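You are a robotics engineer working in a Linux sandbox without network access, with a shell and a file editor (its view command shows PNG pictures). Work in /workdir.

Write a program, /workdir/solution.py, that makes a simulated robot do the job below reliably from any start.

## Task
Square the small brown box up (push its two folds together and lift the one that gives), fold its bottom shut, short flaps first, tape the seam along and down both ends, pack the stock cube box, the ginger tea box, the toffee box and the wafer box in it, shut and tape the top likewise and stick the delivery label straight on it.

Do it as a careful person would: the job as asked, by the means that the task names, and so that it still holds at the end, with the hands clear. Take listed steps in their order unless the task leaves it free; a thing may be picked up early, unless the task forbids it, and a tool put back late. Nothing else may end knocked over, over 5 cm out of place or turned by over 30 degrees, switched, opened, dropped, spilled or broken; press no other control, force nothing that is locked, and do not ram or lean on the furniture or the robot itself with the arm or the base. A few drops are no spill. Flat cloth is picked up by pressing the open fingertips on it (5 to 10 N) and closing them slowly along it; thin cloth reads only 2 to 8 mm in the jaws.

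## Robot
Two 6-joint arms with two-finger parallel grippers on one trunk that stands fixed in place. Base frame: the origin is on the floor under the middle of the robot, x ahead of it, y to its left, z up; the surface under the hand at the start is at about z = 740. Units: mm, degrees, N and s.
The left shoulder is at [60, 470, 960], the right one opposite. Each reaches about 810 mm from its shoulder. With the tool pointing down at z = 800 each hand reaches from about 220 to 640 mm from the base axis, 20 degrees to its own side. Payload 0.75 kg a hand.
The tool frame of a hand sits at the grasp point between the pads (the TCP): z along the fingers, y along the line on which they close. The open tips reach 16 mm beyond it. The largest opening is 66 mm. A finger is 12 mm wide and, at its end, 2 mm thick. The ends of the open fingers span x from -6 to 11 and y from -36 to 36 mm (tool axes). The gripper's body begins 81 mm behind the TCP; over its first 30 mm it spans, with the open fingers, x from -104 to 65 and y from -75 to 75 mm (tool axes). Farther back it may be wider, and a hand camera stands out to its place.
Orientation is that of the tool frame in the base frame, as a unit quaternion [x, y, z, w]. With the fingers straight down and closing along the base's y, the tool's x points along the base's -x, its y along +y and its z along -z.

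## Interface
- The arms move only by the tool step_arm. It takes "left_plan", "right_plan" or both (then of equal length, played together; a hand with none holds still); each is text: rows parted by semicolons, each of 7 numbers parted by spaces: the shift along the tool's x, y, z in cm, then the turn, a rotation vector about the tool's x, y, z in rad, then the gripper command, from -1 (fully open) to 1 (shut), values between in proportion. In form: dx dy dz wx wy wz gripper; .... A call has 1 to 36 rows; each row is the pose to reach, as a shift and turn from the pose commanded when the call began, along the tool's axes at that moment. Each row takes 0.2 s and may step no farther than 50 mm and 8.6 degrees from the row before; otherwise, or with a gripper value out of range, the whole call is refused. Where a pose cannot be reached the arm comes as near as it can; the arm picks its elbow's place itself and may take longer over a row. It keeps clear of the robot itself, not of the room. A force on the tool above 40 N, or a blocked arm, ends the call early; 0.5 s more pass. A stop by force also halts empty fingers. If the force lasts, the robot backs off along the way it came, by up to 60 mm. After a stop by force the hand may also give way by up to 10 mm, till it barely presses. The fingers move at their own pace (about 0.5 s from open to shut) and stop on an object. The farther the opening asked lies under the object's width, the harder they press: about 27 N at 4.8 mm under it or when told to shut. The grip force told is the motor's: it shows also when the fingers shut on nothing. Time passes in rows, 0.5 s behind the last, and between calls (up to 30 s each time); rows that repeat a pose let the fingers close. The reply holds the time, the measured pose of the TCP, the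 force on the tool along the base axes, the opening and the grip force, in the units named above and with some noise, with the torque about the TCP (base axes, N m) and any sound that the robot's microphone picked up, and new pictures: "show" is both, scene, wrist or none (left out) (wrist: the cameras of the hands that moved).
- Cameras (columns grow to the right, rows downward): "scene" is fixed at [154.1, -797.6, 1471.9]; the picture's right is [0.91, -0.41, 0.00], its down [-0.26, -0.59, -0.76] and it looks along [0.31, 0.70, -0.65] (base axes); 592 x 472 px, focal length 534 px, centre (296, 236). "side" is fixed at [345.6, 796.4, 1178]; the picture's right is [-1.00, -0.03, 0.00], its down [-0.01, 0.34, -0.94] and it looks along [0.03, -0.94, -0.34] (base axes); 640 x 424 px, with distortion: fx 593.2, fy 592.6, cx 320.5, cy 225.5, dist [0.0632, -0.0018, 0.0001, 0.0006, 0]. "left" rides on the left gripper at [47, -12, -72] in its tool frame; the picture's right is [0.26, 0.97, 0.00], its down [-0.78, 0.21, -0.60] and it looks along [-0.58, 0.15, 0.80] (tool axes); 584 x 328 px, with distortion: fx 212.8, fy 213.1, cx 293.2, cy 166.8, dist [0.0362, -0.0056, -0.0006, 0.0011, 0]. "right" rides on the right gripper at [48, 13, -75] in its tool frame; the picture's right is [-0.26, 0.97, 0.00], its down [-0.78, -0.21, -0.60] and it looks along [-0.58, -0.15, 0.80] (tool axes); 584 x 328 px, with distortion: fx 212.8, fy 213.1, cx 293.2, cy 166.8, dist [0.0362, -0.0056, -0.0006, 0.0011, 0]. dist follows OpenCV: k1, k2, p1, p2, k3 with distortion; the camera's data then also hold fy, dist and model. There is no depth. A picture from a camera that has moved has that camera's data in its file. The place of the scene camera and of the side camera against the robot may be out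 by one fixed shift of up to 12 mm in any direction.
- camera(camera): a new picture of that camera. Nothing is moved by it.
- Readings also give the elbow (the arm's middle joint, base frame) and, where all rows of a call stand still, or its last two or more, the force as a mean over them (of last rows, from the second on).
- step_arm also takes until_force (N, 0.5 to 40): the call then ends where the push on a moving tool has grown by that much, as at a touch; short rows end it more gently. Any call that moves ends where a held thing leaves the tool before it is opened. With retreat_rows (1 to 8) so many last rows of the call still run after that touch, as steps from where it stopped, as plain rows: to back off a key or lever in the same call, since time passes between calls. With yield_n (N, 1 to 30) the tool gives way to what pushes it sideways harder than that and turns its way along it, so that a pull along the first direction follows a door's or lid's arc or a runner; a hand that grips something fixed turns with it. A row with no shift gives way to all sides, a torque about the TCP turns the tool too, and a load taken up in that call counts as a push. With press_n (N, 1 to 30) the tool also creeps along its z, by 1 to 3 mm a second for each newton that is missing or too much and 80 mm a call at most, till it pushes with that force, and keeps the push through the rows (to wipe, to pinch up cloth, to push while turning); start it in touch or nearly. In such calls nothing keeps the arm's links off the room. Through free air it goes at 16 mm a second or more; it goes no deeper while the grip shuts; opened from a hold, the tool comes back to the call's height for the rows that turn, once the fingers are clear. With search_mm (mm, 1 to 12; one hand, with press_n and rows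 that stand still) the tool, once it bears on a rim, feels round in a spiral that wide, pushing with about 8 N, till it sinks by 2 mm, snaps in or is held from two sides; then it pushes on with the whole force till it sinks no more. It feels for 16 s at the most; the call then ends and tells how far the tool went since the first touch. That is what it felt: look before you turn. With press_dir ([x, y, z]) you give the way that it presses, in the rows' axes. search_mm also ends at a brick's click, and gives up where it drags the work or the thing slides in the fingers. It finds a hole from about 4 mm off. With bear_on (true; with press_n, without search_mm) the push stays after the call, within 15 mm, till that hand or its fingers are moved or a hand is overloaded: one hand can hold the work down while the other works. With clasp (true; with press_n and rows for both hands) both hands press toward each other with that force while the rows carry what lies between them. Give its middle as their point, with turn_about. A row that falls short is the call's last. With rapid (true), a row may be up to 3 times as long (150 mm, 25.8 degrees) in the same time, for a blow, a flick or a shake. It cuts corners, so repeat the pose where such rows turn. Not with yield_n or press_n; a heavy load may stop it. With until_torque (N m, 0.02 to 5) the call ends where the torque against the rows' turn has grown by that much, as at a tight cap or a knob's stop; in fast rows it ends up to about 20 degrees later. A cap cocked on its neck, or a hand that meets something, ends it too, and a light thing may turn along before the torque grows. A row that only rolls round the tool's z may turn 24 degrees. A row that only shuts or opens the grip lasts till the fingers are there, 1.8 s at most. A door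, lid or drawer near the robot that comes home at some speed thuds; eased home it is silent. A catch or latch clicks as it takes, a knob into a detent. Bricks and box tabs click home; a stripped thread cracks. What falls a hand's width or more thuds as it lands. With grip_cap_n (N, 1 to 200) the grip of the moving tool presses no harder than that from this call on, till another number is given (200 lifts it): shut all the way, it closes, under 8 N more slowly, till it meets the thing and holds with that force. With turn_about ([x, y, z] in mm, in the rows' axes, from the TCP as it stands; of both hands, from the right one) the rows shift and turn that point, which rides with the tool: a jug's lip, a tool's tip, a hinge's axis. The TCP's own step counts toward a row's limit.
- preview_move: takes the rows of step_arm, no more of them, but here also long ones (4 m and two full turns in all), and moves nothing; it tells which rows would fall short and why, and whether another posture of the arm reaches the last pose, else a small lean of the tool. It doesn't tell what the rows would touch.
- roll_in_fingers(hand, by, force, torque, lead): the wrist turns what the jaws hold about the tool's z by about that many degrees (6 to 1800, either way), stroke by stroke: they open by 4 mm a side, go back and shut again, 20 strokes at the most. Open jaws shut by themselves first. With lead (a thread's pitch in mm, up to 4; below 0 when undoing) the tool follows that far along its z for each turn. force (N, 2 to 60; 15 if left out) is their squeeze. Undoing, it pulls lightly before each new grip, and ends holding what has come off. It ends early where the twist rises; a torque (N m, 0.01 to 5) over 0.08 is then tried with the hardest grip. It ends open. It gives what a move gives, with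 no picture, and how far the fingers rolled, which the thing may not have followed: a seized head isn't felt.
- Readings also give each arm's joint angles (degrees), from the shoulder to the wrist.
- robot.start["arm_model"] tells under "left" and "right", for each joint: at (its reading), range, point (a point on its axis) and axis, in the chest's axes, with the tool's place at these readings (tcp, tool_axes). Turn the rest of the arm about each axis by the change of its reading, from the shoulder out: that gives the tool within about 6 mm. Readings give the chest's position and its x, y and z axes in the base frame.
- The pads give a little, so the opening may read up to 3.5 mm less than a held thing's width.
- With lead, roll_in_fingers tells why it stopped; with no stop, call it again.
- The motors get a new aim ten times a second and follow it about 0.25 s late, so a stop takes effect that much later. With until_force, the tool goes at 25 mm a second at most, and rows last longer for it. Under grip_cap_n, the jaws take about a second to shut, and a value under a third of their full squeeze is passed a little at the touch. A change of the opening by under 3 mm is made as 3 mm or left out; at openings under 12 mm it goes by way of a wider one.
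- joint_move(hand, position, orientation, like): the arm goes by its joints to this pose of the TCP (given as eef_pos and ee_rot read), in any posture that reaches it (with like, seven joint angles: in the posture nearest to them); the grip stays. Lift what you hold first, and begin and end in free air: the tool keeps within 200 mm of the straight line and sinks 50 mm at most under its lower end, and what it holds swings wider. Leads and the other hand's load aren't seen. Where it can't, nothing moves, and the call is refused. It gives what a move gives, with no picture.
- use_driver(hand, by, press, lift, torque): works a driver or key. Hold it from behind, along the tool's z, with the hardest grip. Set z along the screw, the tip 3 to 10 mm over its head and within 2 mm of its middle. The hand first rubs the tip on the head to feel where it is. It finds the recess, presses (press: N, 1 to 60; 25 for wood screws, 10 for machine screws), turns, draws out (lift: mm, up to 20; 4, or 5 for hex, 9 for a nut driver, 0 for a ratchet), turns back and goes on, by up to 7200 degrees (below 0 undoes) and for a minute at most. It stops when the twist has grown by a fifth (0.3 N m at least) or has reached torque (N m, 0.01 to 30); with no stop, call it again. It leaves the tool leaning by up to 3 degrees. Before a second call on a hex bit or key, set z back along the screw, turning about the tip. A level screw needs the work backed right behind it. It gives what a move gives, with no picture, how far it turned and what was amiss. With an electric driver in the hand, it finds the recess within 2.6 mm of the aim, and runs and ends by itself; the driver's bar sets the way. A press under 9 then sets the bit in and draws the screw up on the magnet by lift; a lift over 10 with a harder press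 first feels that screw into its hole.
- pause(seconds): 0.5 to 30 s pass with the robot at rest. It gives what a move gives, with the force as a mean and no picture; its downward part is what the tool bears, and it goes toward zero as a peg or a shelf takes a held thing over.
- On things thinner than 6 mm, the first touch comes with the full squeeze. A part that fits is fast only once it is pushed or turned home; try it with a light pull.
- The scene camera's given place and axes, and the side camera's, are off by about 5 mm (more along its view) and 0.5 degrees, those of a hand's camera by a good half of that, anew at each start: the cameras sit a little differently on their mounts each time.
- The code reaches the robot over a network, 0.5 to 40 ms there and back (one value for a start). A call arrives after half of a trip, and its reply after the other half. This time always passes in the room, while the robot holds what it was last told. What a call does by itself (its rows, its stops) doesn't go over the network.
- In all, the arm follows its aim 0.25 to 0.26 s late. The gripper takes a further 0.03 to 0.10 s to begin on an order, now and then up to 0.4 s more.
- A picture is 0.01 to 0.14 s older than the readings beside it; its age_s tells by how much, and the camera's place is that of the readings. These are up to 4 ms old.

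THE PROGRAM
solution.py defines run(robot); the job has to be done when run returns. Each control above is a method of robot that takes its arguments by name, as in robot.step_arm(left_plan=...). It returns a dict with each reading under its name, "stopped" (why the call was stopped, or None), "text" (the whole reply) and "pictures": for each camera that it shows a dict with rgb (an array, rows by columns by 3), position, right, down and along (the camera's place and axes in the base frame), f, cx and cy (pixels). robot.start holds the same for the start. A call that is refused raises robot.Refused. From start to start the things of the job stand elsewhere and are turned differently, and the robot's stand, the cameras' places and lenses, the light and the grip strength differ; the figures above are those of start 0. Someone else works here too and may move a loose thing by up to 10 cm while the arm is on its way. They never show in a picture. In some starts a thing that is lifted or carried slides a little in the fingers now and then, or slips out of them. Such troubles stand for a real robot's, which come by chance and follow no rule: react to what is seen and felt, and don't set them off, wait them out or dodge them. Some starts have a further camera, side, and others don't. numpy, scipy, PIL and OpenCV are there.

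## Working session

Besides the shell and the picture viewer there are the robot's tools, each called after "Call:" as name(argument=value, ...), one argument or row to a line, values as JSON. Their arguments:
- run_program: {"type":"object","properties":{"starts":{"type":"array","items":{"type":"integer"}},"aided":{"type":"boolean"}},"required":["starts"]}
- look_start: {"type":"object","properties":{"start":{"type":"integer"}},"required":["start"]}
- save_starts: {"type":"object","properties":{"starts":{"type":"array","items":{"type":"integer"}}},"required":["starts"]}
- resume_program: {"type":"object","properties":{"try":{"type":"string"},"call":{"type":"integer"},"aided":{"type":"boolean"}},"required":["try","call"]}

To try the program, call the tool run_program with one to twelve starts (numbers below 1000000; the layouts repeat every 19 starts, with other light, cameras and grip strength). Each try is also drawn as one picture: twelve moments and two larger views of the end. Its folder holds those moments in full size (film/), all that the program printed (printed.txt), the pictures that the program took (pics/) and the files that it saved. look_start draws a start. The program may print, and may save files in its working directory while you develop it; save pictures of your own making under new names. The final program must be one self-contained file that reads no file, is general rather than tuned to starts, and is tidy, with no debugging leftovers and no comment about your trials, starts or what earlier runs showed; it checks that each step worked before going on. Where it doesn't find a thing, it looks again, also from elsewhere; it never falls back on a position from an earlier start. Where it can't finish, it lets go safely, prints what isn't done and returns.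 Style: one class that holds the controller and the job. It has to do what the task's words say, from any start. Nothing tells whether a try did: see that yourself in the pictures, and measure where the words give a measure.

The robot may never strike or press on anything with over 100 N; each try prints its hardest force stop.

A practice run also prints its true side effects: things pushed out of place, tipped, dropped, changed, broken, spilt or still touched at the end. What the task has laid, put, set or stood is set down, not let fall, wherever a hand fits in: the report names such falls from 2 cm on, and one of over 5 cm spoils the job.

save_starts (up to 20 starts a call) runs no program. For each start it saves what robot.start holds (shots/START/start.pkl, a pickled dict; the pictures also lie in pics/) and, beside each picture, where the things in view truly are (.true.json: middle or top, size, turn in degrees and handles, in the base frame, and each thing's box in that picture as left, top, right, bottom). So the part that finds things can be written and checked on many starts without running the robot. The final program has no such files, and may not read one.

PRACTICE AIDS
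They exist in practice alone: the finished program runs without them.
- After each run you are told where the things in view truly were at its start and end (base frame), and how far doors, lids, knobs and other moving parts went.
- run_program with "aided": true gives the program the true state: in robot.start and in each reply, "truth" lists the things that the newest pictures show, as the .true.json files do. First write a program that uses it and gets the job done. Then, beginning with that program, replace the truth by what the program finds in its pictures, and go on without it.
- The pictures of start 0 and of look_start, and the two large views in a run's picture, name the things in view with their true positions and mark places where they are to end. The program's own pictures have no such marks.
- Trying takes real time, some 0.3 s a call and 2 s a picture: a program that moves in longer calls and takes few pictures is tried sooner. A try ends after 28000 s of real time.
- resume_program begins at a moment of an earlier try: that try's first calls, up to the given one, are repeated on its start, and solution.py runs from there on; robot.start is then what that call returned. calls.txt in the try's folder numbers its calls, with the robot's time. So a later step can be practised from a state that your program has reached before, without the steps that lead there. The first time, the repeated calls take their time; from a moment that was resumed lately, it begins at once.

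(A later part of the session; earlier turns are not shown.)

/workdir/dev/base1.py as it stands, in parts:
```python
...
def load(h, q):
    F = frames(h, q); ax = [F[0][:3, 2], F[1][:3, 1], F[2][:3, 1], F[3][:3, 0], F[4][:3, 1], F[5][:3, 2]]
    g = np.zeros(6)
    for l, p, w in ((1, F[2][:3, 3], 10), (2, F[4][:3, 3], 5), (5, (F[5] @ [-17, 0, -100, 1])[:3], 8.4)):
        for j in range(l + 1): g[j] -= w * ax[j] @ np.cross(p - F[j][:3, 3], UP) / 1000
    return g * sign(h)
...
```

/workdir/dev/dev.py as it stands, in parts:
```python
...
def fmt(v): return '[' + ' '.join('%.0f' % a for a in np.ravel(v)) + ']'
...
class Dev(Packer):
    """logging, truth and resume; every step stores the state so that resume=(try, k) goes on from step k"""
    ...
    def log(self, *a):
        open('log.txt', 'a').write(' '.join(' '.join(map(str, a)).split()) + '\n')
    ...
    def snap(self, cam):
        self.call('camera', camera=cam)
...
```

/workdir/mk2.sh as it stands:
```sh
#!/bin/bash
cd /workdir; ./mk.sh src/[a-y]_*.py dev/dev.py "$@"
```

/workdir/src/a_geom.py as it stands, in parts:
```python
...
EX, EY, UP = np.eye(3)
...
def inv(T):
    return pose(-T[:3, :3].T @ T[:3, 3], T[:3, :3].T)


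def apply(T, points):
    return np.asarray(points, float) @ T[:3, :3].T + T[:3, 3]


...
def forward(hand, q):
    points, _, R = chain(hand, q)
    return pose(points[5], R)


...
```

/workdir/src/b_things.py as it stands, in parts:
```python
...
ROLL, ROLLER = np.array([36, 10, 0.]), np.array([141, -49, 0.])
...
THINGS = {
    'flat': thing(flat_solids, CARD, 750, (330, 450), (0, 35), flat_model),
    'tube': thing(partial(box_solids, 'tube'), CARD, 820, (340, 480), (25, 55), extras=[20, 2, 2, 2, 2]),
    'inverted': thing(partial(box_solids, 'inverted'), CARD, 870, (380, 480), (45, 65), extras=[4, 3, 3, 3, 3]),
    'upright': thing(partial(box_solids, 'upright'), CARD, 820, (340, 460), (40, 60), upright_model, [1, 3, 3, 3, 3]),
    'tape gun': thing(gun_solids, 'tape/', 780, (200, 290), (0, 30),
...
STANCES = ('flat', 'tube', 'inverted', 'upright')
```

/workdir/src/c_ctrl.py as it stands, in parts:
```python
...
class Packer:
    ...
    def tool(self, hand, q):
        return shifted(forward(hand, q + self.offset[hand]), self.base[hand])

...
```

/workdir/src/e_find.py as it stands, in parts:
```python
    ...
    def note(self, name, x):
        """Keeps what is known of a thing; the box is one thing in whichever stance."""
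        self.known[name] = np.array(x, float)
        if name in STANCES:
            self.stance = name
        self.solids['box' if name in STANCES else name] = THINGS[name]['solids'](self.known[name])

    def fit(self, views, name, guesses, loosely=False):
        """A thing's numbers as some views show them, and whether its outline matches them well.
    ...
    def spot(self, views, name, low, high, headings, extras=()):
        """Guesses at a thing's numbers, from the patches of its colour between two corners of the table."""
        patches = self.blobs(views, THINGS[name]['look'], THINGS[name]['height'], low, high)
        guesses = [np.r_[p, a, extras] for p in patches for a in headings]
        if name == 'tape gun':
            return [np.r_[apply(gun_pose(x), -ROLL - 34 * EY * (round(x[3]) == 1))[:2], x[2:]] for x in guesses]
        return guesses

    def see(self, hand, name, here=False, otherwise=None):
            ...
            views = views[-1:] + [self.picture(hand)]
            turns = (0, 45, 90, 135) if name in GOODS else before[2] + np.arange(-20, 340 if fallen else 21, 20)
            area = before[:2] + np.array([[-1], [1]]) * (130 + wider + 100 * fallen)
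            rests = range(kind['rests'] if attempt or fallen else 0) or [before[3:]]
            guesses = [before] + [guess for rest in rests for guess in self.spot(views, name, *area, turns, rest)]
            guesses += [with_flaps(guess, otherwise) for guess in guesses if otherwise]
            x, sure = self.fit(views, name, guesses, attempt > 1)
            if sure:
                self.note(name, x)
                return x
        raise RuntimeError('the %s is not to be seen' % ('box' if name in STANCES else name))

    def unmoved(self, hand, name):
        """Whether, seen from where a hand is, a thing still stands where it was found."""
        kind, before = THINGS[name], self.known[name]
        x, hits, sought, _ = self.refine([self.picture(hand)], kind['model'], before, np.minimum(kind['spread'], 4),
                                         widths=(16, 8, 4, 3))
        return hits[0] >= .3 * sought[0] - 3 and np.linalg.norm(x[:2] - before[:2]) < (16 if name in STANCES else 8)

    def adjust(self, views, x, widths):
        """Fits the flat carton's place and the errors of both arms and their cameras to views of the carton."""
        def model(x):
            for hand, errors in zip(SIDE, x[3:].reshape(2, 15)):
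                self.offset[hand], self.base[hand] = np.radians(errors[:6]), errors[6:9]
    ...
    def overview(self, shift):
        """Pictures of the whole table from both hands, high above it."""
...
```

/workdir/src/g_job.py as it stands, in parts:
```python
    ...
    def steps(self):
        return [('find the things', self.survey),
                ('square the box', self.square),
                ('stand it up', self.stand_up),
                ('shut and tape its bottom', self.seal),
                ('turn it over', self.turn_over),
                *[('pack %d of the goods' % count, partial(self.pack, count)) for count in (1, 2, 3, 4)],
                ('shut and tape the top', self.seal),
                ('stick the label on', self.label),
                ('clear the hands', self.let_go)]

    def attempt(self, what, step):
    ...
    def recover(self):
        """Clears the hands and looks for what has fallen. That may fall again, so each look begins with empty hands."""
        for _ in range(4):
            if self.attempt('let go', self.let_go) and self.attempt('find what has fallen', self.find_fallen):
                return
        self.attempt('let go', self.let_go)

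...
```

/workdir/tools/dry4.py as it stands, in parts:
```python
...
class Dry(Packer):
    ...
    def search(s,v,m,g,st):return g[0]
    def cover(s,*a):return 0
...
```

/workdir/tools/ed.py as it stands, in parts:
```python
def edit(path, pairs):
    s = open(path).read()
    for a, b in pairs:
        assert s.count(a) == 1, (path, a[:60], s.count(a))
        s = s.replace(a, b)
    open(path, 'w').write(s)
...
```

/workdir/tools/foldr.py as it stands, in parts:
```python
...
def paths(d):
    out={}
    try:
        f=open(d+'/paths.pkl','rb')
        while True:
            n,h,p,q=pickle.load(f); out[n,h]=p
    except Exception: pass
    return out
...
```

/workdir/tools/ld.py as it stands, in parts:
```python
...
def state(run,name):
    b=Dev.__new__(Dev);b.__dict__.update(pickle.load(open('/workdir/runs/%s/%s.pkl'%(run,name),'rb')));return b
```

```bash
cd /workdir && cat tools/st.py tools/paths.py tools/seatlog.py; grep -n "def gun_grip" -A22 src/b_ways.py; grep -n "def gun_picking" -A40 src/b_ways.py | head -80
```

```text
# exec this; state('078_start25','T491') gives a Dry in that state; why(b,hand,poses,ignore,...) tells what limits the merit
exec(open('/workdir/tools/dry4.py').read().split("def one(")[0])
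def state(run,k):
    b=Dry(int(run.split('start')[1])%19); b.__dict__.update(pickle.load(open('/workdir/runs/%s/m%s.pkl'%(run,k),'rb'))); pad(b); return b
def why(b,hand,poses,ignore=(),opening=None,held=None,load=None):
    out=[]
    for p in b.ways(hand,poses):
        sp=STRENGTH-burden(hand,p,b.load[hand] if load is None else load)[:,1].max()
        lo,hi=np.degrees(p-JOINT_LOW).min(0),np.degrees(JOINT_HIGH-p).min(0)
        names=[n for n in list(b.solids)+['table'] if n not in ignore]
        cl={n:b.clearance(hand,p,[m for m in list(b.solids)+['table','arm'] if m!=n],opening,held) for n in names};n=min(cl,key=lambda n:cl[n].min())
        out.append('q4%+d lo q%d %.0f hi q%d %.0f elbow %.0f wrist %.0f spare %.1f room %s %.1f at %d/%d'%(np.sign(p[0,4]),lo.argmin(),lo.min(),hi.argmin(),hi.min(),np.degrees(p[:,2].min()-.4),np.degrees(np.abs(p[:,4]).min()+.05),sp,n,cl[n].min(),cl[n].argmin(),len(p)))
    return '%.0f: '%b.rate(hand,poses,ignore,opening,held,load)[0]+' || '.join(out)
import pickle,sys,numpy as np
np.set_printoptions(precision=0,suppress=True,linewidth=200)
f=open('/workdir/runs/%s/paths.pkl'%sys.argv[1],'rb');a,b=int(sys.argv[2]),int(sys.argv[3]);st=int(sys.argv[4]) if len(sys.argv)>4 else 6
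while 1:
    try:n,h,p,q=pickle.load(f)
    except EOFError:break
    if a<=n<=b:
        print(n,h,len(p),'before',np.degrees(q),'path',*[np.degrees(x) for x in [*p[::st],p[-1]]])
# seatlog.py globs: the gun's true seat in the jaws (angle about the jaw axis, tool point in the gun frame) while it is carried
exec(open('/workdir/tools/ld.py').read())
def legs(d):
    m=state(d.split('/')[-1],'m1'); P={}
    f=open(d+'/paths.pkl','rb')
    while True:
        try: n,h,p,q=pickle.load(f)
        except EOFError: break
        if h=='right': P[n]=p
    out=[]
    for l in open(d+'/log.txt'):
        a=re.match(r'(\d+) (\S*(take_gun|tape/put_back)\S*) .*R \[(.*?)\].* w([\d.]+)',l)
        if not a or int(a[1]) not in P: continue
        g=re.search(r'red t \[(.*?)\]',l); n=int(a[1]); T=m.tool('right',P[n][-1]); T[:3,3]=np.array(a[4].split(),float)
        c=apply(inv(T),np.array(g[1].split(),float)) if g else None
        out.append((n,a[3][-4:],'travel' in a[2],c,float(a[5]),P[n],m))
    return out
if __name__=='__main__':
  for d in sorted(sum([glob.glob('/workdir/runs/%s'%g) for g in sys.argv[1:]],[])):
    s=d.split('/')[-1].replace('start','');last=None
    for n,k,tr,c,w,p,m in legs(d):
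        if tr and w<30 and c is not None and np.linalg.norm(c)<120:
            if k!=last: s+=' |%s %d'%(k,n); last=k; prev=None
            if prev is None or np.abs(prev-c).max()>6: s+=' '+fmt(c[::2]); prev=c
    print(s)
20:def gun_grip(slant):
21-    return tip([slant / 2 - 42.5, -18, -18], axes(lean(EX, slant), y=-EY))
22-
23-
24-def gun_drawing(x, place, along, slant, turn):
25-    grip = shifted(gun_grip(slant), -along * EX) @ pose(R=rot(UP, turn))
26-    return [*descent(gun_pose(x) @ grip), gun_pose(place) @ grip]
27-
28-
29-def gun_hanging(x, place, along, slant, turn, around):
30-    """Held lightly by its handle's end, the gun swings down in the jaws. So it is turned, and laid down nose first."""
31-    def hand(point, toward, slant, turn):
32-        return pose(point, rot(UP, toward) @ gun_grip(slant)[:3, :3] @ rot(UP, turn))
33-    pivot, over = [-40 - along, -18, 0], 180 * round(x[3])
34-    start = np.r_[apply(gun_pose(x), pivot)[:2], TABLE + 26]
35-    arc = [apply(gun_pose(place) @ about([154, 0, -29], EY, a), pivot) for a in (80, 70, 58, 45, 30, 15, 0)]
36-    first, last = (np.r_[p[:2], arc[0][2] + 25] for p in (start, arc[0]))
37-    return [*descent(hand(start, x[2], slant, turn)), hand(first, x[2], 0, turn),
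38-            hand((first + last) / 2, x[2] + (wrap(place[2] + over - x[2]) + around) / 2, 0, turn),
39-            *[hand(p, place[2], a, turn + over) for p, a in zip([last, last, *arc], (0, 30, 30, 30, 30, 20, 10, 0, 0))]]
40-
41-
42-def gun_picking(x, slant, aside, turn, nearer):
42:def gun_picking(x, slant, aside, turn, nearer):
43-    """The gun is gripped, drawn nearer and round, and rolled up on its sole: lifted as it lies, it would tip."""
44-    G, grip = gun_pose(x + [-nearer, 0, turn, 0]), gun_grip(slant)
45-    way = [G @ about([148, -57, -29], rot(UP, -aside) @ EY, a) @ grip for a in (0, 17, 34, 51, 68)]
46-    lifted = about(way[-1][:3, 3], rot(UP, x[2] + turn - aside) @ EY, 10) @ way[-1]
47-    return [*descent(gun_pose(x) @ grip), gun_pose(x) @ grip, *way, shifted(lifted, 60 * UP)]
48-
49-
50-def dragging(point, pull, turn, slant=6):
51-    """The shut right hand comes down on a point, goes along and rises."""
52-    return [tip(point + share * pull + z * UP, rot(UP, turn) @ axes(lean(EX, slant), x=EY))
53-            for share, z in ((0, 41), (0, 0), (1, 0), (1, 41))]
54-
55-
56-def dragged(x, along, pull):
57-    """Where that leaves the carton, which trails behind the finger, less so from its left end."""
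58-    turned = x[2] + math.degrees(pull @ lying(x)[:3, 1] * max(along, along / 2) / (along ** 2 + 110 ** 2))
59-    return np.r_[(apply(lying(x), along * EX) + pull - rot(UP, turned) @ EX * along)[:2], turned]
60-
61-
62-def squaring_stop(x, heel, slant, side):
63-    """The shut left hand at the flat carton's left fold: above, down on the table, following the rising wall, off."""
64-    F = lying(x) @ pose([-185, 0, 0])
65-    steps = [(-14, 55, slant), (-11, -2, slant), (-5, 8, slant), (26, 14, 36), (45, 27, 43),
66-             (14, 32, 43), (-75, 125, 43)]
67-    return [F @ tip([u, 0, z], rot(EX, heel) @ axes(lean(EX, a), x=side * EY)) for u, z, a in steps]
68-
69-
70-def squaring_lift(x, slant, y, side):
71-    """The open right hand pushes the right fold and lifts it, then both tips bend the tube past square.
72-
73-    The carton only buckles open if it is pushed right at the crease: one tip lies on it and sets the other's height.
74-    """
75-    def arc(angle, pivot, radius, height=0.0):
76-        return pivot + radius * cos(angle), height + (radius - height) * sin(angle)
77-    steps = [(383, 70), (383, 3.5), (358, 3.5), *[arc(a, 209, 150, 3.5) for a in (6, 12, 20)], arc(30, 207, 150, 3.5),
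78-             arc(45, 211, 150, 3.5), arc(60, 211, 150, 3.5), arc(75, 242, 148), arc(90, 268, 146), arc(90, 270, 142),
79-             arc(105, 272, 139), arc(120, 274, 140), arc(135, 276, 142),
80-             *[arc(a, 275, 152) for a in (125, 113, 101, 90)], (300, 160), (320, 215)]
81-    F = lying(x) @ pose([-191, 0, 0])
82-    return [F @ tip([u, y, z], axes(lean(-EX, slant if k < 7 else 6), y=side * EX), 33 * side)
```

```bash
cd /workdir && cat src/a_geom.py
```

```text
"""Squares a flat carton, tapes its bottom, packs four small boxes, tapes its top and labels it.

Lengths are in mm, angles in degrees (joint angles in radians), poses are 4 x 4 matrices.
"""
import itertools
import math
import re
from functools import partial

import cv2
import numpy as np
from scipy.ndimage import map_coordinates
from scipy.optimize import minimize
from scipy.spatial.transform import Rotation

EX, EY, UP = np.eye(3)
TABLE, STAND = 740.0, 175.0


# ------------------------------------------------------------------ geometry

def unit(v):
    return np.asarray(v, float) / np.linalg.norm(v, axis=-1, keepdims=True)


def sin(deg):
    return np.sin(np.radians(deg))


def cos(deg):
    return np.cos(np.radians(deg))


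def heading(v):
    return math.degrees(math.atan2(v[1], v[0]))


def wrap(deg, period=360):
    return (deg + period / 2) % period - period / 2


def rot(axis, deg):
    return cv2.Rodrigues(unit(axis) * math.radians(deg))[0]


def rotvec(R):
    return Rotation.from_matrix(R).as_rotvec()


def pose(p=(0, 0, 0), R=np.eye(3)):
    T = np.eye(4)
    T[:3, :3], T[:3, 3] = R, p
    return T


def inv(T):
    return pose(-T[:3, :3].T @ T[:3, 3], T[:3, :3].T)


def apply(T, points):
    return np.asarray(points, float) @ T[:3, :3].T + T[:3, 3]


def axes(z, x=None, y=None):
    """The rotation with this z axis whose x (or y) axis lies nearest to the one given."""
    z = unit(z)
    y = unit(np.cross(z, np.cross(y, z) if x is None else x))
    return np.column_stack([np.cross(y, z), y, z])


def shifted(T, d):
    return pose(T[:3, 3] + d, T[:3, :3])


def back(T, mm):
    return shifted(T, -mm * T[:3, 2])


def about(point, axis, deg):
    return pose(point, rot(axis, deg)) @ pose(-np.asarray(point, float))


def between(A, B, share):
    turn = cv2.Rodrigues(share * rotvec(A[:3, :3].T @ B[:3, :3]))[0]
    return pose(A[:3, 3] + share * (B[:3, 3] - A[:3, 3]), A[:3, :3] @ turn)


def apart(A, B):
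    """Distance and angle between two poses."""
    c = (np.sum(A[:3, :3] * B[:3, :3]) - 1) / 2
    return np.linalg.norm(A[:3, 3] - B[:3, 3]), math.degrees(math.acos(max(-1, min(1, c))))


def lean(toward, deg):
    """Straight down, then leant so as to point toward a level direction."""
    return unit(toward) * sin(deg) - UP * cos(deg)


def tip(point, R, y=0):
    """The tool pose that has the end of its fingers, or of the one that stands at y, at this point."""
    return pose(point, R) @ pose([-2.5, -y, -16])


def lying(x, z=TABLE):
    """The pose for x, y and a heading."""
    return pose([x[0], x[1], z], rot(UP, x[2]))


def block(T, low, high):
    """A solid block, as its middle pose and half sizes."""
    return T @ pose(np.add(low, high) / 2), np.abs(np.subtract(high, low)) / 2


def corners(solid):
    return apply(solid[0], np.array(list(itertools.product((-1, 1), repeat=3))) * solid[1])


def block_distance(points, solid):
    d = np.abs(apply(inv(solid[0]), points)) - solid[1]
    return np.linalg.norm(np.maximum(d, 0), axis=-1) + np.minimum(d.max(-1), 0)


def gap(solid, others):
    """The least distance from a block to some others."""
    grid = np.array(list(itertools.product(np.linspace(-1, 1, 9), np.linspace(-1, 1, 7), (-1, 0, 1))))
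    return min((block_distance(apply(solid[0], grid * solid[1]), other).min() for other in others), default=999)


# ------------------------------------------------------------------ the arms

SIDE = {'left': 1, 'right': -1}
OTHER = {'left': 'right', 'right': 'left'}
JOINT_LOW = np.radians([-172, -100, 6, -172, -102, -175])
JOINT_HIGH = np.radians([172, 67, 172, 172, 122, 175])
JOINT_AXIS = (2, 1, 1, 0, 1, 0)
JOINT_SIGN = {h: np.array([-s, 1, 1, -s, 1, -s]) for h, s in SIDE.items()}
SHOULDER = {h: np.array([60, 470 * s, 960.0]) for h, s in SIDE.items()}
LINKS = np.array([[0, 0, 0], [59.55, 0, 300], [200, 0, 0], [100, 0, 0], [199.74, 0, 0], [0, 0, 0]])
FLANGE = np.array([[0, 0, 1.0], [0, 1, 0], [-1, 0, 0]])
DOWN = axes(-UP, y=EY)
OPEN = 66.0
STRENGTH = 12.7     # N m: with more weight on it, a shoulder cannot lift the arm
FINGER = np.array([(1 + x * half, y, z) for half, thick, z in ((5, 2, 16), (17, 26, -38), (20, 46, -66))
                   for x in (1, -1) for y in (0, thick)], float)
MOUNT = {'left': pose([46.8, -13.8, -75.4], axes([-.577, .154, .802], x=[.259, .966, 0])),
         'right': pose([49.6, 12.9, -75.4], axes([-.577, -.154, .802], x=[-.259, .966, 0]))}


def chain(hand, q):
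    """For joint angles (..., 6): a point on and the direction of each axis, and the tool's rotation."""
    q = np.asarray(q) * JOINT_SIGN[hand] - [0, 0, math.pi / 2, 0, 0, 0]
    R = np.broadcast_to(np.eye(3), q.shape[:-1] + (3, 3)).copy()
    p = np.broadcast_to(SHOULDER[hand], q.shape[:-1] + (3,))
    points, directions = [], []
    for j, axis in enumerate(JOINT_AXIS):
        points.append(p)
        directions.append(R[..., axis] * JOINT_SIGN[hand][j])
        a, b, c, s = (axis + 1) % 3, (axis + 2) % 3, np.cos(q[..., j, None]), np.sin(q[..., j, None])
        R[..., a], R[..., b] = c * R[..., a] + s * R[..., b], c * R[..., b] - s * R[..., a]
        p = p + R @ LINKS[j]
    return np.stack(points, -2), np.stack(directions, -2), R @ FLANGE


def forward(hand, q):
    points, _, R = chain(hand, q)
    return pose(points[5], R)


def inverse(hand, T):
    """Both elbow-up postures that put the tool at T, joint ends disregarded."""
    R = T[:3, :3] @ FLANGE.T
    wrist = T[:3, 3] - LINKS[4, 0] * R[:, 0] - SHOULDER[hand]
    upper, fore, span = np.linalg.norm(LINKS[1]), 300.0, np.linalg.norm(wrist)
    if not 20 < span < upper + fore - 1e-6:
        return []
    crank = math.atan2(LINKS[1, 0], LINKS[1, 2])
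    q0 = math.atan2(wrist[1], wrist[0])
    q1 = math.acos(wrist[2] / span) - crank - math.acos((upper ** 2 + span ** 2 - fore ** 2) / (2 * upper * span))
    q2 = math.pi + crank - math.acos((upper ** 2 + fore ** 2 - span ** 2) / (2 * upper * fore))
    M = (rot(UP, math.degrees(q0)) @ rot(EY, math.degrees(q1 + q2) - 90)).T @ R
    return [JOINT_SIGN[hand] * [q0, q1, q2, math.atan2(s * M[1, 0], -s * M[2, 0]),
                                s * math.acos(max(-1, min(1, M[0, 0]))), math.atan2(s * M[0, 1], s * M[0, 2])]
            for s in (1, -1)]


def burden(hand, q, load):
    """The torques (N m) on the joints from the arm's weight and from a load (its place in the tool frame, and N)."""
    points, directions, R = chain(hand, q)
    elbow, wrist, tcp = (points[..., j, :] for j in (2, 4, 5))
    weights = (2, elbow, 10), (3, wrist, 5), (6, tcp + R @ [-17, 0, -100], 8.4), (6, tcp + R @ load[:3], load[3])
    return sum(weight / 1000 * (np.arange(6) < joints) * (directions * np.cross(UP, at[..., None, :] - points)).sum(-1)
               for joints, at, weight in weights)


def lag(hand, q, way, load):
    """How far the soft joints rest from their aim: sag under weight, and friction against their last way."""
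    torque = burden(hand, q, load)
    sag = torque * [0, .15, .09, .45, .3, 0] + [0, .3, 0, 0, 0, 0]
    rub = np.array([.15, .52 + .055 * torque[1], .38, .13, .17, .13])
    return np.radians(sag - way * rub)


def hand_balls(hand, opening):
    """Balls (x, y, z, radius in the tool frame) that cover the fingers, the gripper and its cameras."""
    finger = [(0, 2, 12, 4), (0, 4, 0, 8), (-7, 7, -15, 9), (7, 7, -15, 9), (-13, 11, -33, 12), (13, 11, -33, 12),
              (-12, 14, -55, 15), (12, 14, -55, 15), (0, 16, -72, 20)]
    balls = [(x, s * (opening / 2 + y), z, r) for x, y, z, r in finger for s in (1, -1)]
    balls += [(x, y, -92, 19) for x in (-12, 12) for y in (-58, -30, 0, 30, 58)]
    balls += [(53, -13 * SIDE[hand], -72, 14), (50, -13 * SIDE[hand], -90, 14), (-85, 0, -120, 30),
              (-45, 0, -115, 22), (0, 0, -125, 33), (0, 0, -160, 30), (0, 0, -200, 35)]
    return np.array(balls, float)
```

```bash
cd /workdir && cat tools/ld.py; cat > tools/droppath.py <<'E'
# droppath.py run call: the gun's planned course in a call
exec(open('/workdir/tools/ld.py').read())
run,call=sys.argv[1],int(sys.argv[2])
ms=sorted(int(f.split('mT')[1][:-4]) for f in glob.glob('/workdir/runs/%s/mT*.pkl'%run)); k='T%d'%min(m for m in ms if m>=call)
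m=state(run,k)
f=open('/workdir/runs/%s/paths.pkl'%run,'rb')
print('leaflet',m.known.get('leaflet'),'seat',m.seat)
while True:
    try: n,h,p,q=pickle.load(f)
    except EOFError: break
    if h=='right' and call-1<=n<=call:
        for i,q in enumerate(p):
            if n<call and i<26: continue
            T=m.tool('right',q); G=T@inv(m.grip)
            g=T[:3,:3].T@-UP
            print(n,i+1,fmt(np.degrees(q)),'tcp',fmt(T[:3,3]),'gun',fmt(G[:3,3]),'roller',fmt(apply(G,ROLLER)),'handle',fmt(apply(G,[-152,-18,0])),'grav',np.round(g,2))
E
python3 tools/droppath.py 102_start249 497
```

```text
import sys,pickle,glob
exec(''.join(open(f).read() for f in sorted(glob.glob('/workdir/src/[a-y]_*.py'))+['/workdir/dev/dev.py']))
def state(run,name):
    b=Dev.__new__(Dev);b.__dict__.update(pickle.load(open('/workdir/runs/%s/%s.pkl'%(run,name),'rb')));return bTraceback (most recent call last):
  File "/workdir/tools/droppath.py", line 5, in <module>
    m=state(run,k)
  File "<string>", line 4, in state
FileNotFoundError: [Errno 2] No such file or directory: '/workdir/runs/102_start249/T500.pkl'
```

```bash
cd /workdir && sed -i "s/k='T%d'/k='mT%d'/" tools/droppath.py; python3 tools/droppath.py 102_start249 497; grep -n "red t" runs/102_start249/log.txt | tail -3 | cut -c1-400
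```

```text
leaflet [ 666.8 -359.6  -12.8] seat [-5.2  0.5 -0.5 -0.2  1.4]
496 27 [-4 -6 118 93 50 -27] tcp [503 -345 1111] gun [476 -314 1088] roller [404 -187 1116] handle [559 -437 1126] grav [ 0.1 -1.   0.2]
496 28 [-6 -5 118 94 53 -24] tcp [504 -351 1110] gun [476 -320 1089] roller [404 -195 1128] handle [561 -444 1117] grav [ 0.  -1.   0.2]
496 29 [-8 -4 118 94 56 -21] tcp [505 -358 1109] gun [475 -326 1091] roller [404 -204 1141] handle [563 -450 1108] grav [-0.1 -1.   0.2]
496 30 [-9 -2 117 94 59 -18] tcp [505 -366 1108] gun [474 -333 1094] roller [404 -215 1154] handle [563 -457 1099] grav [-0.1 -1.   0.1]
496 31 [-11 -1 117 95 63 -15] tcp [505 -373 1107] gun [473 -340 1097] roller [405 -227 1166] handle [564 -463 1090] grav [-0.2 -1.   0.1]
496 32 [-13 -0 116 95 66 -12] tcp [504 -381 1107] gun [472 -348 1100] roller [406 -240 1179] handle [563 -470 1082] grav [-0.3 -1.   0.1]
496 33 [-15 1 116 95 69 -9] tcp [503 -390 1107] gun [470 -356 1103] roller [406 -254 1191] handle [562 -476 1074] grav [-0.3 -0.9  0.1]
496 34 [-17 2 116 95 72 -6] tcp [502 -399 1107] gun [468 -366 1107] roller [407 -270 1203] handle [560 -482 1067] grav [-0.4 -0.9  0.1]
496 35 [-18 3 115 96 75 -4] tcp [500 -408 1107] gun [466 -376 1110] roller [408 -287 1215] handle [558 -488 1060] grav [-0.5 -0.9  0. ]
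496 36 [-20 5 115 96 79 -1] tcp [498 -418 1108] gun [464 -386 1114] roller [408 -304 1226] handle [555 -494 1054] grav [-0.5 -0.9 -0. ]
497 1 [-22 6 114 96 82 2] tcp [495 -428 1109] gun [461 -397 1118] roller [409 -323 1237] handle [551 -499 1048] grav [-0.6 -0.8 -0. ]
497 2 [-24 7 114 96 85 5] tcp [492 -439 1109] gun [458 -409 1122] roller [409 -343 1246] handle [547 -505 1043] grav [-0.6 -0.8 -0.1]
497 3 [-25 8 114 97 88 8] tcp [489 -449 1110] gun [454 -421 1126] roller [409 -363 1256] handle [542 -511 1038] grav [-0.7 -0.7 -0.1]
497 4 [-27 9 113 97 91 11] tcp [485 -460 1111] gun [450 -434 1129] roller [408 -384 1264] handle [536 -517 1034] grav [-0.7 -0.7 -0.1]
497 5 [-29 10 113 97 95 14] tcp [480 -472 1113] gun [446 -447 1133] roller [407 -406 1272] handle [530 -523 1030] grav [-0.7 -0.7 -0.2]
497 6 [-31 12 112 98 98 17] tcp [475 -483 1114] gun [441 -460 1137] roller [406 -428 1278] handle [523 -528 1027] grav [-0.8 -0.6 -0.2]
497 7 [-32 12 112 98 100 19] tcp [471 -492 1114] gun [437 -470 1139] roller [405 -444 1283] handle [518 -533 1025] grav [-0.8 -0.6 -0.2]
497 8 [-33 13 112 98 101 20] tcp [469 -495 1115] gun [435 -474 1140] roller [404 -451 1284] handle [516 -534 1025] grav [-0.8 -0.6 -0.2]
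497 9 [-33 13 112 97 101 21] tcp [469 -497 1113] gun [436 -476 1139] roller [408 -454 1284] handle [514 -535 1021] grav [-0.8 -0.6 -0.2]
497 10 [-33 14 111 96 101 23] tcp [469 -501 1108] gun [437 -480 1136] roller [415 -459 1282] handle [510 -538 1014] grav [-0.8 -0.5 -0.2]
497 11 [-34 14 111 95 101 26] tcp [469 -506 1101] gun [438 -487 1131] roller [426 -468 1279] handle [504 -541 1004] grav [-0.9 -0.5 -0.2]
497 12 [-35 15 110 93 101 30] tcp [469 -511 1094] gun [440 -493 1126] roller [437 -476 1275] handle [498 -545 995] grav [-0.9 -0.4 -0.2]
497 13 [-36 16 110 92 102 33] tcp [468 -516 1087] gun [441 -499 1121] roller [449 -484 1270] handle [491 -548 985] grav [-0.9 -0.3 -0.1]
497 14 [-37 17 109 90 102 37] tcp [467 -522 1080] gun [443 -505 1116] roller [460 -492 1264] handle [483 -552 977] grav [-0.9 -0.3 -0.1]
497 15 [-37 18 109 89 102 40] tcp [466 -527 1073] gun [444 -511 1111] roller [472 -500 1257] handle [476 -556 968] grav [-1.  -0.2 -0.1]
497 16 [-38 19 108 87 102 44] tcp [465 -533 1066] gun [445 -517 1106] roller [483 -508 1250] handle [467 -560 960] grav [-1.  -0.1 -0.1]
497 17 [-39 19 107 86 102 47] tcp [464 -538 1059] gun [447 -524 1100] roller [494 -516 1242] handle [459 -564 953] grav [-1.  -0.1 -0.1]
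497 18 [-40 20 107 84 102 50] tcp [462 -544 1052] gun [448 -530 1094] roller [505 -524 1232] handle [450 -568 946] grav [-1.  -0.  -0.1]
497 19 [-40 21 106 83 102 54] tcp [460 -549 1044] gun [449 -536 1088] roller [515 -532 1222] handle [441 -572 940] grav [-1.   0.1 -0.1]
497 20 [-41 22 106 81 102 57] tcp [458 -555 1037] gun [450 -543 1082] roller [526 -539 1211] handle [432 -576 934] grav [-1.   0.1 -0. ]
497 21 [-42 23 105 80 103 61] tcp [456 -561 1030] gun [451 -549 1076] roller [535 -547 1199] handle [422 -581 929] grav [-1.   0.2 -0. ]
497 22 [-43 24 105 78 103 64] tcp [453 -566 1023] gun [451 -555 1069] roller [545 -555 1186] handle [413 -585 924] grav [-1.   0.3  0. ]
497 23 [-44 25 104 77 103 67] tcp [451 -572 1016] gun [452 -562 1062] roller [553 -563 1172] handle [403 -589 920] grav [-0.9  0.3  0. ]
497 24 [-44 25 104 75 103 71] tcp [448 -578 1009] gun [452 -568 1055] roller [561 -570 1157] handle [394 -594 916] grav [-0.9  0.4  0. ]
497 25 [-45 26 103 74 103 74] tcp [444 -583 1002] gun [452 -574 1048] roller [568 -578 1142] handle [384 -598 913] grav [-0.9  0.5  0.1]
497 26 [-46 27 102 72 103 78] tcp [441 -589 995] gun [452 -581 1040] roller [575 -585 1126] handle [374 -602 910] grav [-0.8  0.5  0.1]
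497 27 [-47 28 102 71 103 81] tcp [438 -594 988] gun [452 -587 1032] roller [580 -593 1109] handle [365 -607 908] grav [-0.8  0.6  0.1]
497 28 [-48 29 101 69 103 85] tcp [434 -600 981] gun [451 -593 1024] roller [585 -600 1091] handle [356 -611 906] grav [-0.8  0.7  0.1]
497 29 [-48 30 101 68 104 88] tcp [430 -606 974] gun [451 -599 1016] roller [588 -608 1073] handle [346 -615 905] grav [-0.7  0.7  0.1]
497 30 [-49 30 100 66 104 91] tcp [426 -611 967] gun [449 -606 1007] roller [591 -615 1054] handle [337 -620 904] grav [-0.7  0.8  0.1]
497 31 [-50 31 100 65 104 95] tcp [421 -617 960] gun [448 -612 999] roller [592 -622 1035] handle [329 -624 904] grav [-0.6  0.8  0.1]
497 32 [-51 32 99 63 104 98] tcp [417 -622 953] gun [446 -618 990] roller [593 -629 1016] handle [320 -628 904] grav [-0.5  0.8  0.1]
497 33 [-51 33 99 62 104 102] tcp [412 -627 946] gun [444 -624 981] roller [592 -636 996] handle [312 -633 904] grav [-0.5  0.9  0.2]
497 34 [-52 34 98 60 104 105] tcp [407 -633 940] gun [441 -630 972] roller [590 -643 976] handle [304 -637 904] grav [-0.4  0.9  0.2]
497 35 [-53 35 97 59 104 109] tcp [402 -638 933] gun [439 -636 963] roller [587 -650 955] handle [297 -641 905] grav [-0.3  0.9  0.2]
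497 36 [-54 36 97 57 105 112] tcp [397 -643 926] gun [435 -642 953] roller [583 -656 935] handle [290 -645 906] grav [-0.3  0.9  0.2]
541:495 seal/tape/put_back/put/reach/travel:1098 t=1310 | R [449 -277 1147] e[-1 1 -1] F[3 4 -2] w21.9 | | red t [443 -288 1101] y80 t92
542:496 seal/tape/put_back/put/reach/travel:1098 t=1318 | R [496 -418 1108] e[-2 0 -0] F[-4 2 -4] w21.9 | | red t [461 -385 1114] y123 t79
543:497 seal/tape/put_back/put/reach/travel:1098 t=1324 | R [453 -567 1028] e[56 76 101] F[-0 0 0] w0.0 | | small [385 -40 792] y-32 t90 | stock [333 -48 762] y146 t0 | ginge [421 -98 767] y147 t0 | toffe [283 -115 763] y-33 t0 | wafer [375 -165 766] y-35 t0 | red t [485 -169 815] y32 t90
```

```bash
cd /workdir && cat > tools/droppath2.py <<'E'
# gravity in the tool frame at the rows where the gun left the hand
exec(open('/workdir/tools/ld.py').read())
for d in sorted(glob.glob('/workdir/runs/*/log.txt')):
    run=d.split('/')[-2]
    if run[:3]<'059': continue
    L=open(d).read().split('\n')
    for i,l in enumerate(L):
        a=re.match(r'> (\d+) stopped in row (\d+) \(right hand\): the held thing left',l)
        if not a: continue
        w=[x for x in L[i-4:i] if x.startswith(a[1]+' ')]
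        if not w or not ('tape' in w[0] or 'gun' in w[0]): continue
        call,row=int(a[1]),int(a[2])
        try: f=open('/workdir/runs/%s/paths.pkl'%run,'rb')
        except Exception: print(run,'no paths'); continue
        P={}
        while True:
            try: n,h,p,q=pickle.load(f)
            except EOFError: break
            if h=='right': P[n]=p
        p=P[call]
        t0=[re.search(r't=(\d+)',x)[1] for x in L[:i] if re.match(r'\d+ \S*take/jaws',x)][-1]
        print(run,call,row,'of',len(p),w[0].split()[1][-32:],'held %d s'%(int(re.search(r't=(\d+)',w[0])[1])-int(t0)),re.search(r' w[\d.]+',w[0])[0],[np.round(forward('right',p[max(k,0)])[:3,:3].T@-UP,2).tolist() for k in (row-9,row-5,row-1)])
E
python3 tools/droppath2.py
```

```text
065_start7 no paths
067_start7 134 4 of 9 seal/tape/take_gun/move:1685 held 10 s  w0.0 [[0.15, 0.88, 0.46], [0.15, 0.88, 0.46], [0.18, 0.9, 0.4]]
078_start29 142 32 of 36 e/put_back/put/reach/travel:1006 held 60 s  w0.0 [[-0.94, 0.28, -0.2], [-0.92, 0.39, -0.08], [-0.85, 0.52, 0.04]]
081_start60 136 11 of 18 e/put_back/put/reach/travel:1010 held 67 s  w0.0 [[-0.49, 0.85, -0.17], [-0.33, 0.95, -0.01], [-0.1, 0.99, 0.13]]
081_start65 457 6 of 21 seal/tape/put_back/put/move:1323 held 129 s  w0.0 [[0.13, 0.95, 0.27], [0.12, 0.94, 0.31], [0.07, 0.88, 0.47]]
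081_start68 193 5 of 12 e/put_back/put/reach/travel:1010 held 124 s  w0.0 [[-0.47, 0.85, 0.24], [-0.47, 0.85, 0.24], [-0.21, 0.94, 0.27]]
091_start118 141 19 of 19 e/put_back/put/reach/travel:1064 held 65 s  w0.0 [[-0.24, 0.92, 0.31], [0.06, 0.95, 0.3], [0.21, 0.94, 0.28]]
091_start118 649 20 of 36 e/put_back/put/reach/travel:1064 held 115 s  w0.0 [[-0.98, 0.15, 0.13], [-0.89, 0.41, 0.2], [-0.73, 0.64, 0.25]]
095_start222 238 35 of 36 seal/tape/take_gun/move:2084 held 8 s  w0.0 [[-0.07, 0.48, 0.87], [0.01, 0.64, 0.77], [0.09, 0.76, 0.64]]
095_start222 261 19 of 36 ind_gun/fetch_gun/draw/move:1461 held 21 s  w0.0 [[0.52, 0.06, 0.85], [0.51, 0.06, 0.86], [0.51, 0.06, 0.86]]
095_start222 337 18 of 36 ind_gun/fetch_gun/draw/move:1461 held 20 s  w0.0 [[0.52, 0.06, 0.85], [0.51, 0.06, 0.86], [0.51, 0.06, 0.86]]
095_start222 406 29 of 36 ind_gun/fetch_gun/draw/move:1461 held 15 s  w0.3 [[0.28, 0.07, 0.96], [0.47, 0.06, 0.88], [0.52, 0.06, 0.85]]
102_start249 497 23 of 36 e/put_back/put/reach/travel:1098 held 120 s  w0.0 [[-0.96, -0.24, -0.11], [-1.0, 0.03, -0.03], [-0.95, 0.31, 0.03]]
102_start253 581 31 of 36 e/put_back/put/reach/travel:1098 held 121 s  w0.0 [[-0.88, 0.45, 0.15], [-0.72, 0.66, 0.21], [-0.5, 0.83, 0.26]]
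```

```bash
cd /workdir && ls runs/102_start249/film runs/102_start249/pics | tail -40 | head -20; ls runs/102_start249/pics | grep scene | head -3;  ls runs/102_start253/pics | grep scene; cat tools/mont.py; cat runs/102_start253/printed.txt; grep "^MARK" runs/102_start253/log.txt | tr '\n' ';'
```

```text
607_right.json
607_right.png
609_right.json
609_right.png
610_scene.json
610_scene.png
615_right.json
615_right.png
618_scene.json
618_scene.png
622_right.json
622_right.png
625_scene.json
625_scene.png
629_right.json
629_right.png
632_scene.json
632_scene.png
636_right.json
636_right.png
000_scene.json
000_scene.png
553_scene.json
000_scene.json
000_scene.png
097_scene.json
097_scene.png
249_scene.json
249_scene.png
641_scene.json
641_scene.png
656_scene.json
656_scene.png
669_scene.json
669_scene.png
680_scene.json
680_scene.png
687_scene.json
687_scene.png
import sys,pickle,numpy as np,cv2
def mont(ims,cols,out,scale=1.0,labels=None):
    h=max(i.shape[0] for i in ims);w=max(i.shape[1] for i in ims)
    rows=(len(ims)+cols-1)//cols
    M=np.zeros((rows*h,cols*w,3),np.uint8)
    for k,i in enumerate(ims):
        i=i.copy()
        if labels: cv2.putText(i,str(labels[k]),(5,20),0,0.6,(0,255,255),2)
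        M[k//cols*h:k//cols*h+i.shape[0],k%cols*w:k%cols*w+i.shape[1]]=i
    if scale!=1: M=cv2.resize(M,None,fx=scale,fy=scale,interpolation=cv2.INTER_AREA if scale<1 else cv2.INTER_CUBIC)
    cv2.imwrite(out,M)
if __name__=='__main__':
    out=sys.argv[1];cols=int(sys.argv[2]);sc=float(sys.argv[3]);fs=sys.argv[4:]
    mont([cv2.imread(f) for f in fs],cols,out,sc,[f.split('/')[-1][:-4] if 'shots' not in f else f.split('/')[1] for f in fs])
Could not square the box: a move was stopped in row 7 (left hand): the held thing left the tool; the commanded pose is now the measured one.
Could not shut and tape its bottom: a move is out of reach.
Could not shut and tape the top: a move was stopped in row 31 (right hand): the held thing left the tool; the commanded pose is now the measured one.
Could not find what has fallen: the tape gun is not to be seen.
Could not find what has fallen: the tape gun is not to be seen.
Could not find what has fallen: the tape gun is not to be seen.
Could not find what has fallen: the tape gun is not to be seen.
The box is packed, taped and labelled.
MARK 0 call 0 t=0;MARK 1 call 46 t=132;MARK T76 call 76 t=206;MARK 2 call 138 t=337;MARK 3 call 148 t=366;MARK T211 call 211 t=556;MARK 4 call 297 t=828;MARK 5 call 320 t=905;MARK 6 call 361 t=1003;MARK 7 call 397 t=1081;MARK 8 call 433 t=1162;MARK 9 call 468 t=1234;MARK T584 call 584 t=1592;MARK T599 call 599 t=1620;MARK T612 call 612 t=1640;MARK T623 call 623 t=1653;MARK T630 call 630 t=1662;MARK 10 call 640 t=1685;MARK 11 call 679 t=1793;MARK 12 call 681 t=1803;
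```

```bash
cd /workdir && python3 tools/mont.py view/fallen_a.png 2 1.3 runs/102_start249/pics/553_scene.png runs/102_start253/pics/641_scene.png; sed -n '548,556p' runs/102_start249/calls.txt | cut -c1-100; wc -l runs/102_start249/calls.txt
```

```text
548 1414.9 s step_arm
549 1419.8 s step_arm
550 1421.3 s step_arm
551 1424.0 s step_arm
552 1424.0 s camera
553 1427.7 s step_arm
554 1427.7 s camera
555 1434.0 s step_arm
556 1434.0 s camera
625 runs/102_start249/calls.txt
```

View /workdir/view/fallen_a.png

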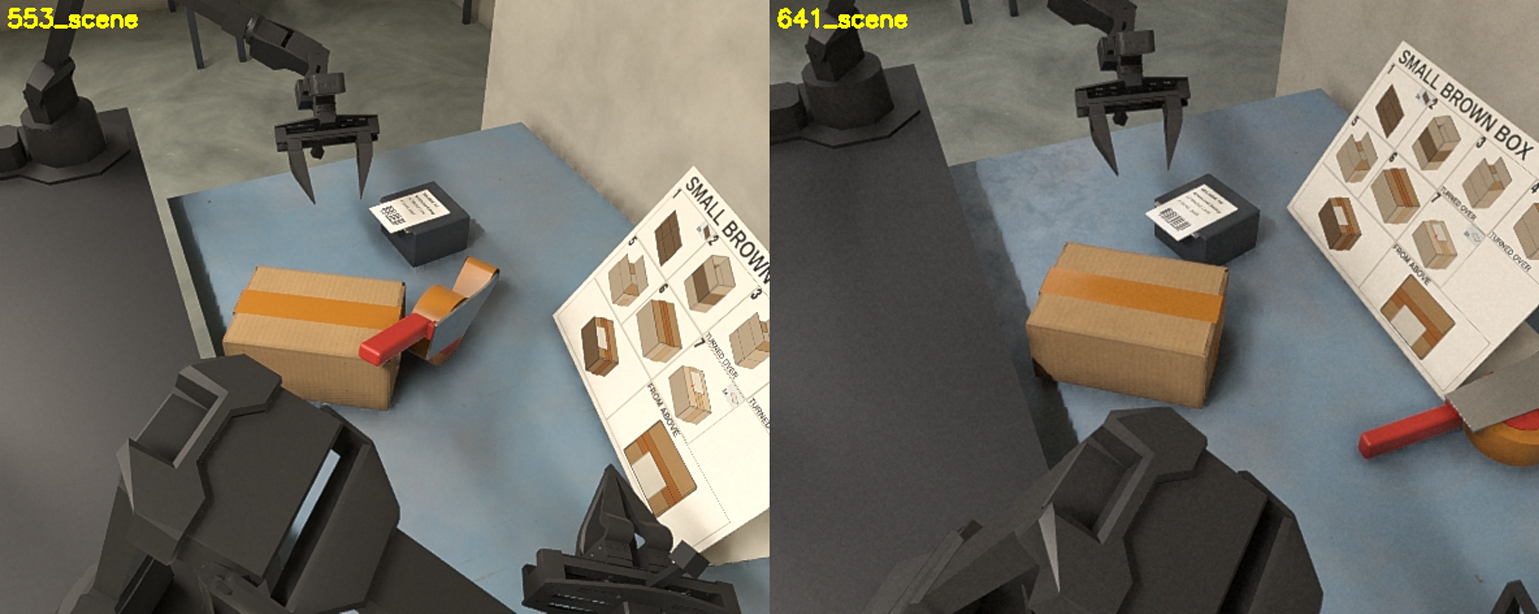

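```bash
cd /workdir && cp -r src bak/src102 && cat tools/ed.py && python3 - <<'E'
exec(open('/workdir/tools/ed.py').read())
edit('/workdir/src/e_find.py',[
("""                self.note(name, x)
                return x
        raise RuntimeError('the %s is not to be seen' % ('box' if name in STANCES else name))
""","""                self.note(name, x)
                return x
            x = x if self.cover(views, kind['model'](x)) > 50 else before
        if fallen:
            self.seek(name)
        raise RuntimeError('the %s is not to be seen' % ('box' if name in STANCES else name))

    def seek(self, name):
        \"\"\"Looks over the whole table for a thing that has fallen, and notes its likeliest place.\"\"\"
        views = self.overview(self.random.uniform(-60, 60))
        guesses = [guess for rest in range(THINGS[name]['rests'])
                   for guess in self.spot(views, name, (100, -900), (950, 600), range(0, 360, 30), rest)]
        if guesses:
            self.note(name, self.fit(views, name, guesses)[0])
"""),
])
edit('/workdir/src/g_job.py',[
("""                ('stick the label on', self.label),
""","""                ('stick the label on', self.label),
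                ('put the tape gun back', self.find_fallen),
"""),
])
E
cat > exp/k1.py <<'E'
def run(robot):
    b = Dev(robot, resume=('102_start249', 'T500'), last=9)
    b.recover()
    b.snap('scene')
E
./mk2.sh exp/k1.py
```

```text
def edit(path, pairs):
    s = open(path).read()
    for a, b in pairs:
        assert s.count(a) == 1, (path, a[:60], s.count(a))
        s = s.replace(a, b)
    open(path, 'w').write(s)
def between(path, first, last, new):
    s = open(path).read(); i = s.index(first); j = s.index(last, i) if last else len(s)
    open(path, 'w').write(s[:i] + new + s[j:])
```

Call:
resume_program(
  try="102_start249",
  call=500,
  aided=true,
)

```text
start 249: the program ran to its end; ended at 1439 s after 69 calls; force stops 0; side effects: none; picture: runs/103_start249/film.png
truly, at the start (base frame, mm): small brown box middle [386.0, -202.0, 742.0], turned -112.0 degrees; stock cube box middle [398.0, -23.0, 755.0], turned -160.0 degrees; small brown box inside top [344.0, -186.0, 818.0], turned -112.0 degrees; ginger tea box middle [384.0, 144.0, 760.0], turned -175.0 degrees; toffee box middle [347.0, 271.0, 756.0], turned 96.0 degrees; wafer box middle [610.0, -57.0, 759.0], turned -71.0 degrees; delivery label middle [572.0, 94.0, 815.0], turned -84.0 degrees; small brown box back wall middle [330.0, -341.0, 751.0], turned to 178.0 degrees (shut 90.0, open 0.0); small brown box left wall middle [399.0, -170.0, 748.0], turned to 2.0 degrees (shut 90.0, open 0.0); small brown box back top flap middle [412.0, -374.0, 751.0], turned to 0.0 degrees (shut 90.0, open 0.0); small brown box front top flap middle [468.0, -235.0, 742.0], turned to 0.0 degrees (shut 90.0, open 0.0); small brown box left top flap middle [478.0, -201.0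, 748.0], turned to 0.0 degrees (shut 90.0, open 0.0); small brown box back bottom flap middle [247.0, -308.0, 751.0], turned to 0.0 degrees (shut 90.0, open 0.0); small brown box right wall middle [317.0, -374.0, 744.0], turned to 2.0 degrees (shut 90.0, open 0.0); small brown box front bottom flap middle [303.0, -169.0, 742.0], turned to 0.0 degrees (shut 90.0, open 0.0); small brown box left bottom flap middle [320.0, -138.0, 748.0], turned to 0.0 degrees (shut 90.0, open 0.0)
truly, at the end (base frame, mm): small brown box middle [385.0, -40.0, 792.0], turned -32.0 degrees; stock cube box middle [333.0, -48.0, 762.0], turned 146.0 degrees; small brown box inside top [344.0, -106.0, 748.0], turned -32.0 degrees; ginger tea box middle [421.0, -98.0, 767.0], turned 147.0 degrees; toffee box middle [283.0, -115.0, 763.0], turned -33.0 degrees; wafer box middle [375.0, -165.0, 766.0], turned -35.0 degrees; delivery label middle [572.0, 94.0, 815.0], turned -84.0 degrees; small brown box back top flap middle [324.0, -139.0, 843.0], turned to 90.3 degrees (shut 90.0, open 0.0); small brown box back wall middle [304.0, -171.0, 792.0], turned to 90.2 degrees (shut 90.0, open 0.0); small brown box right top flap middle [407.0, -145.0, 839.0], turned to 90.0 degrees (shut 90.0, open 0.0); small brown box right wall middle [440.0, -165.0, 792.0], turned to 89.8 degrees (shut 90.0, open 0.0)
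truly, parts that move: small brown box back wall turns from 90 (shut) to 0 (open) degrees: 178 at the start, 87 to 178 on the way, 90.2 at the end; small brown box left wall turns from 90 (shut) to 0 (open) degrees: 2 at the start, 2 to 93 on the way, 89.8 at the end; small brown box back top flap turns from 90 (shut) to 0 (open) degrees: 0 at the start, -24.3 to 90.3 on the way, 90.3 at the end; small brown box front top flap turns from 90 (shut) to 0 (open) degrees: 0 at the start, -18.1 to 90.3 on the way, 90.3 at the end; small brown box left top flap turns from 90 (shut) to 0 (open) degrees: 0 at the start, 0 to 116.2 on the way, 90 at the end; small brown box back bottom flap turns from 90 (shut) to 0 (open) degrees: 0 at the start, -9.5 to 90.3 on the way, 90 at the end; small brown box right wall turns from 90 (shut) to 0 (open) degrees: 2 at the start, 2 to 93 on the way, 89.8 at the end; small brown box front bottom flap turns from 90 (shut) to 0 (open) degrees: 0 at the start, -1.5 to 90 on the way, 90 at the end
Could not find what has fallen: the tape gun is not to be seen.
Could not find what has fallen: the tape gun is not to be seen.
Could not find what has fallen: the tape gun is not to be seen.
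Could not find what has fallen: the tape gun is not to be seen.
```

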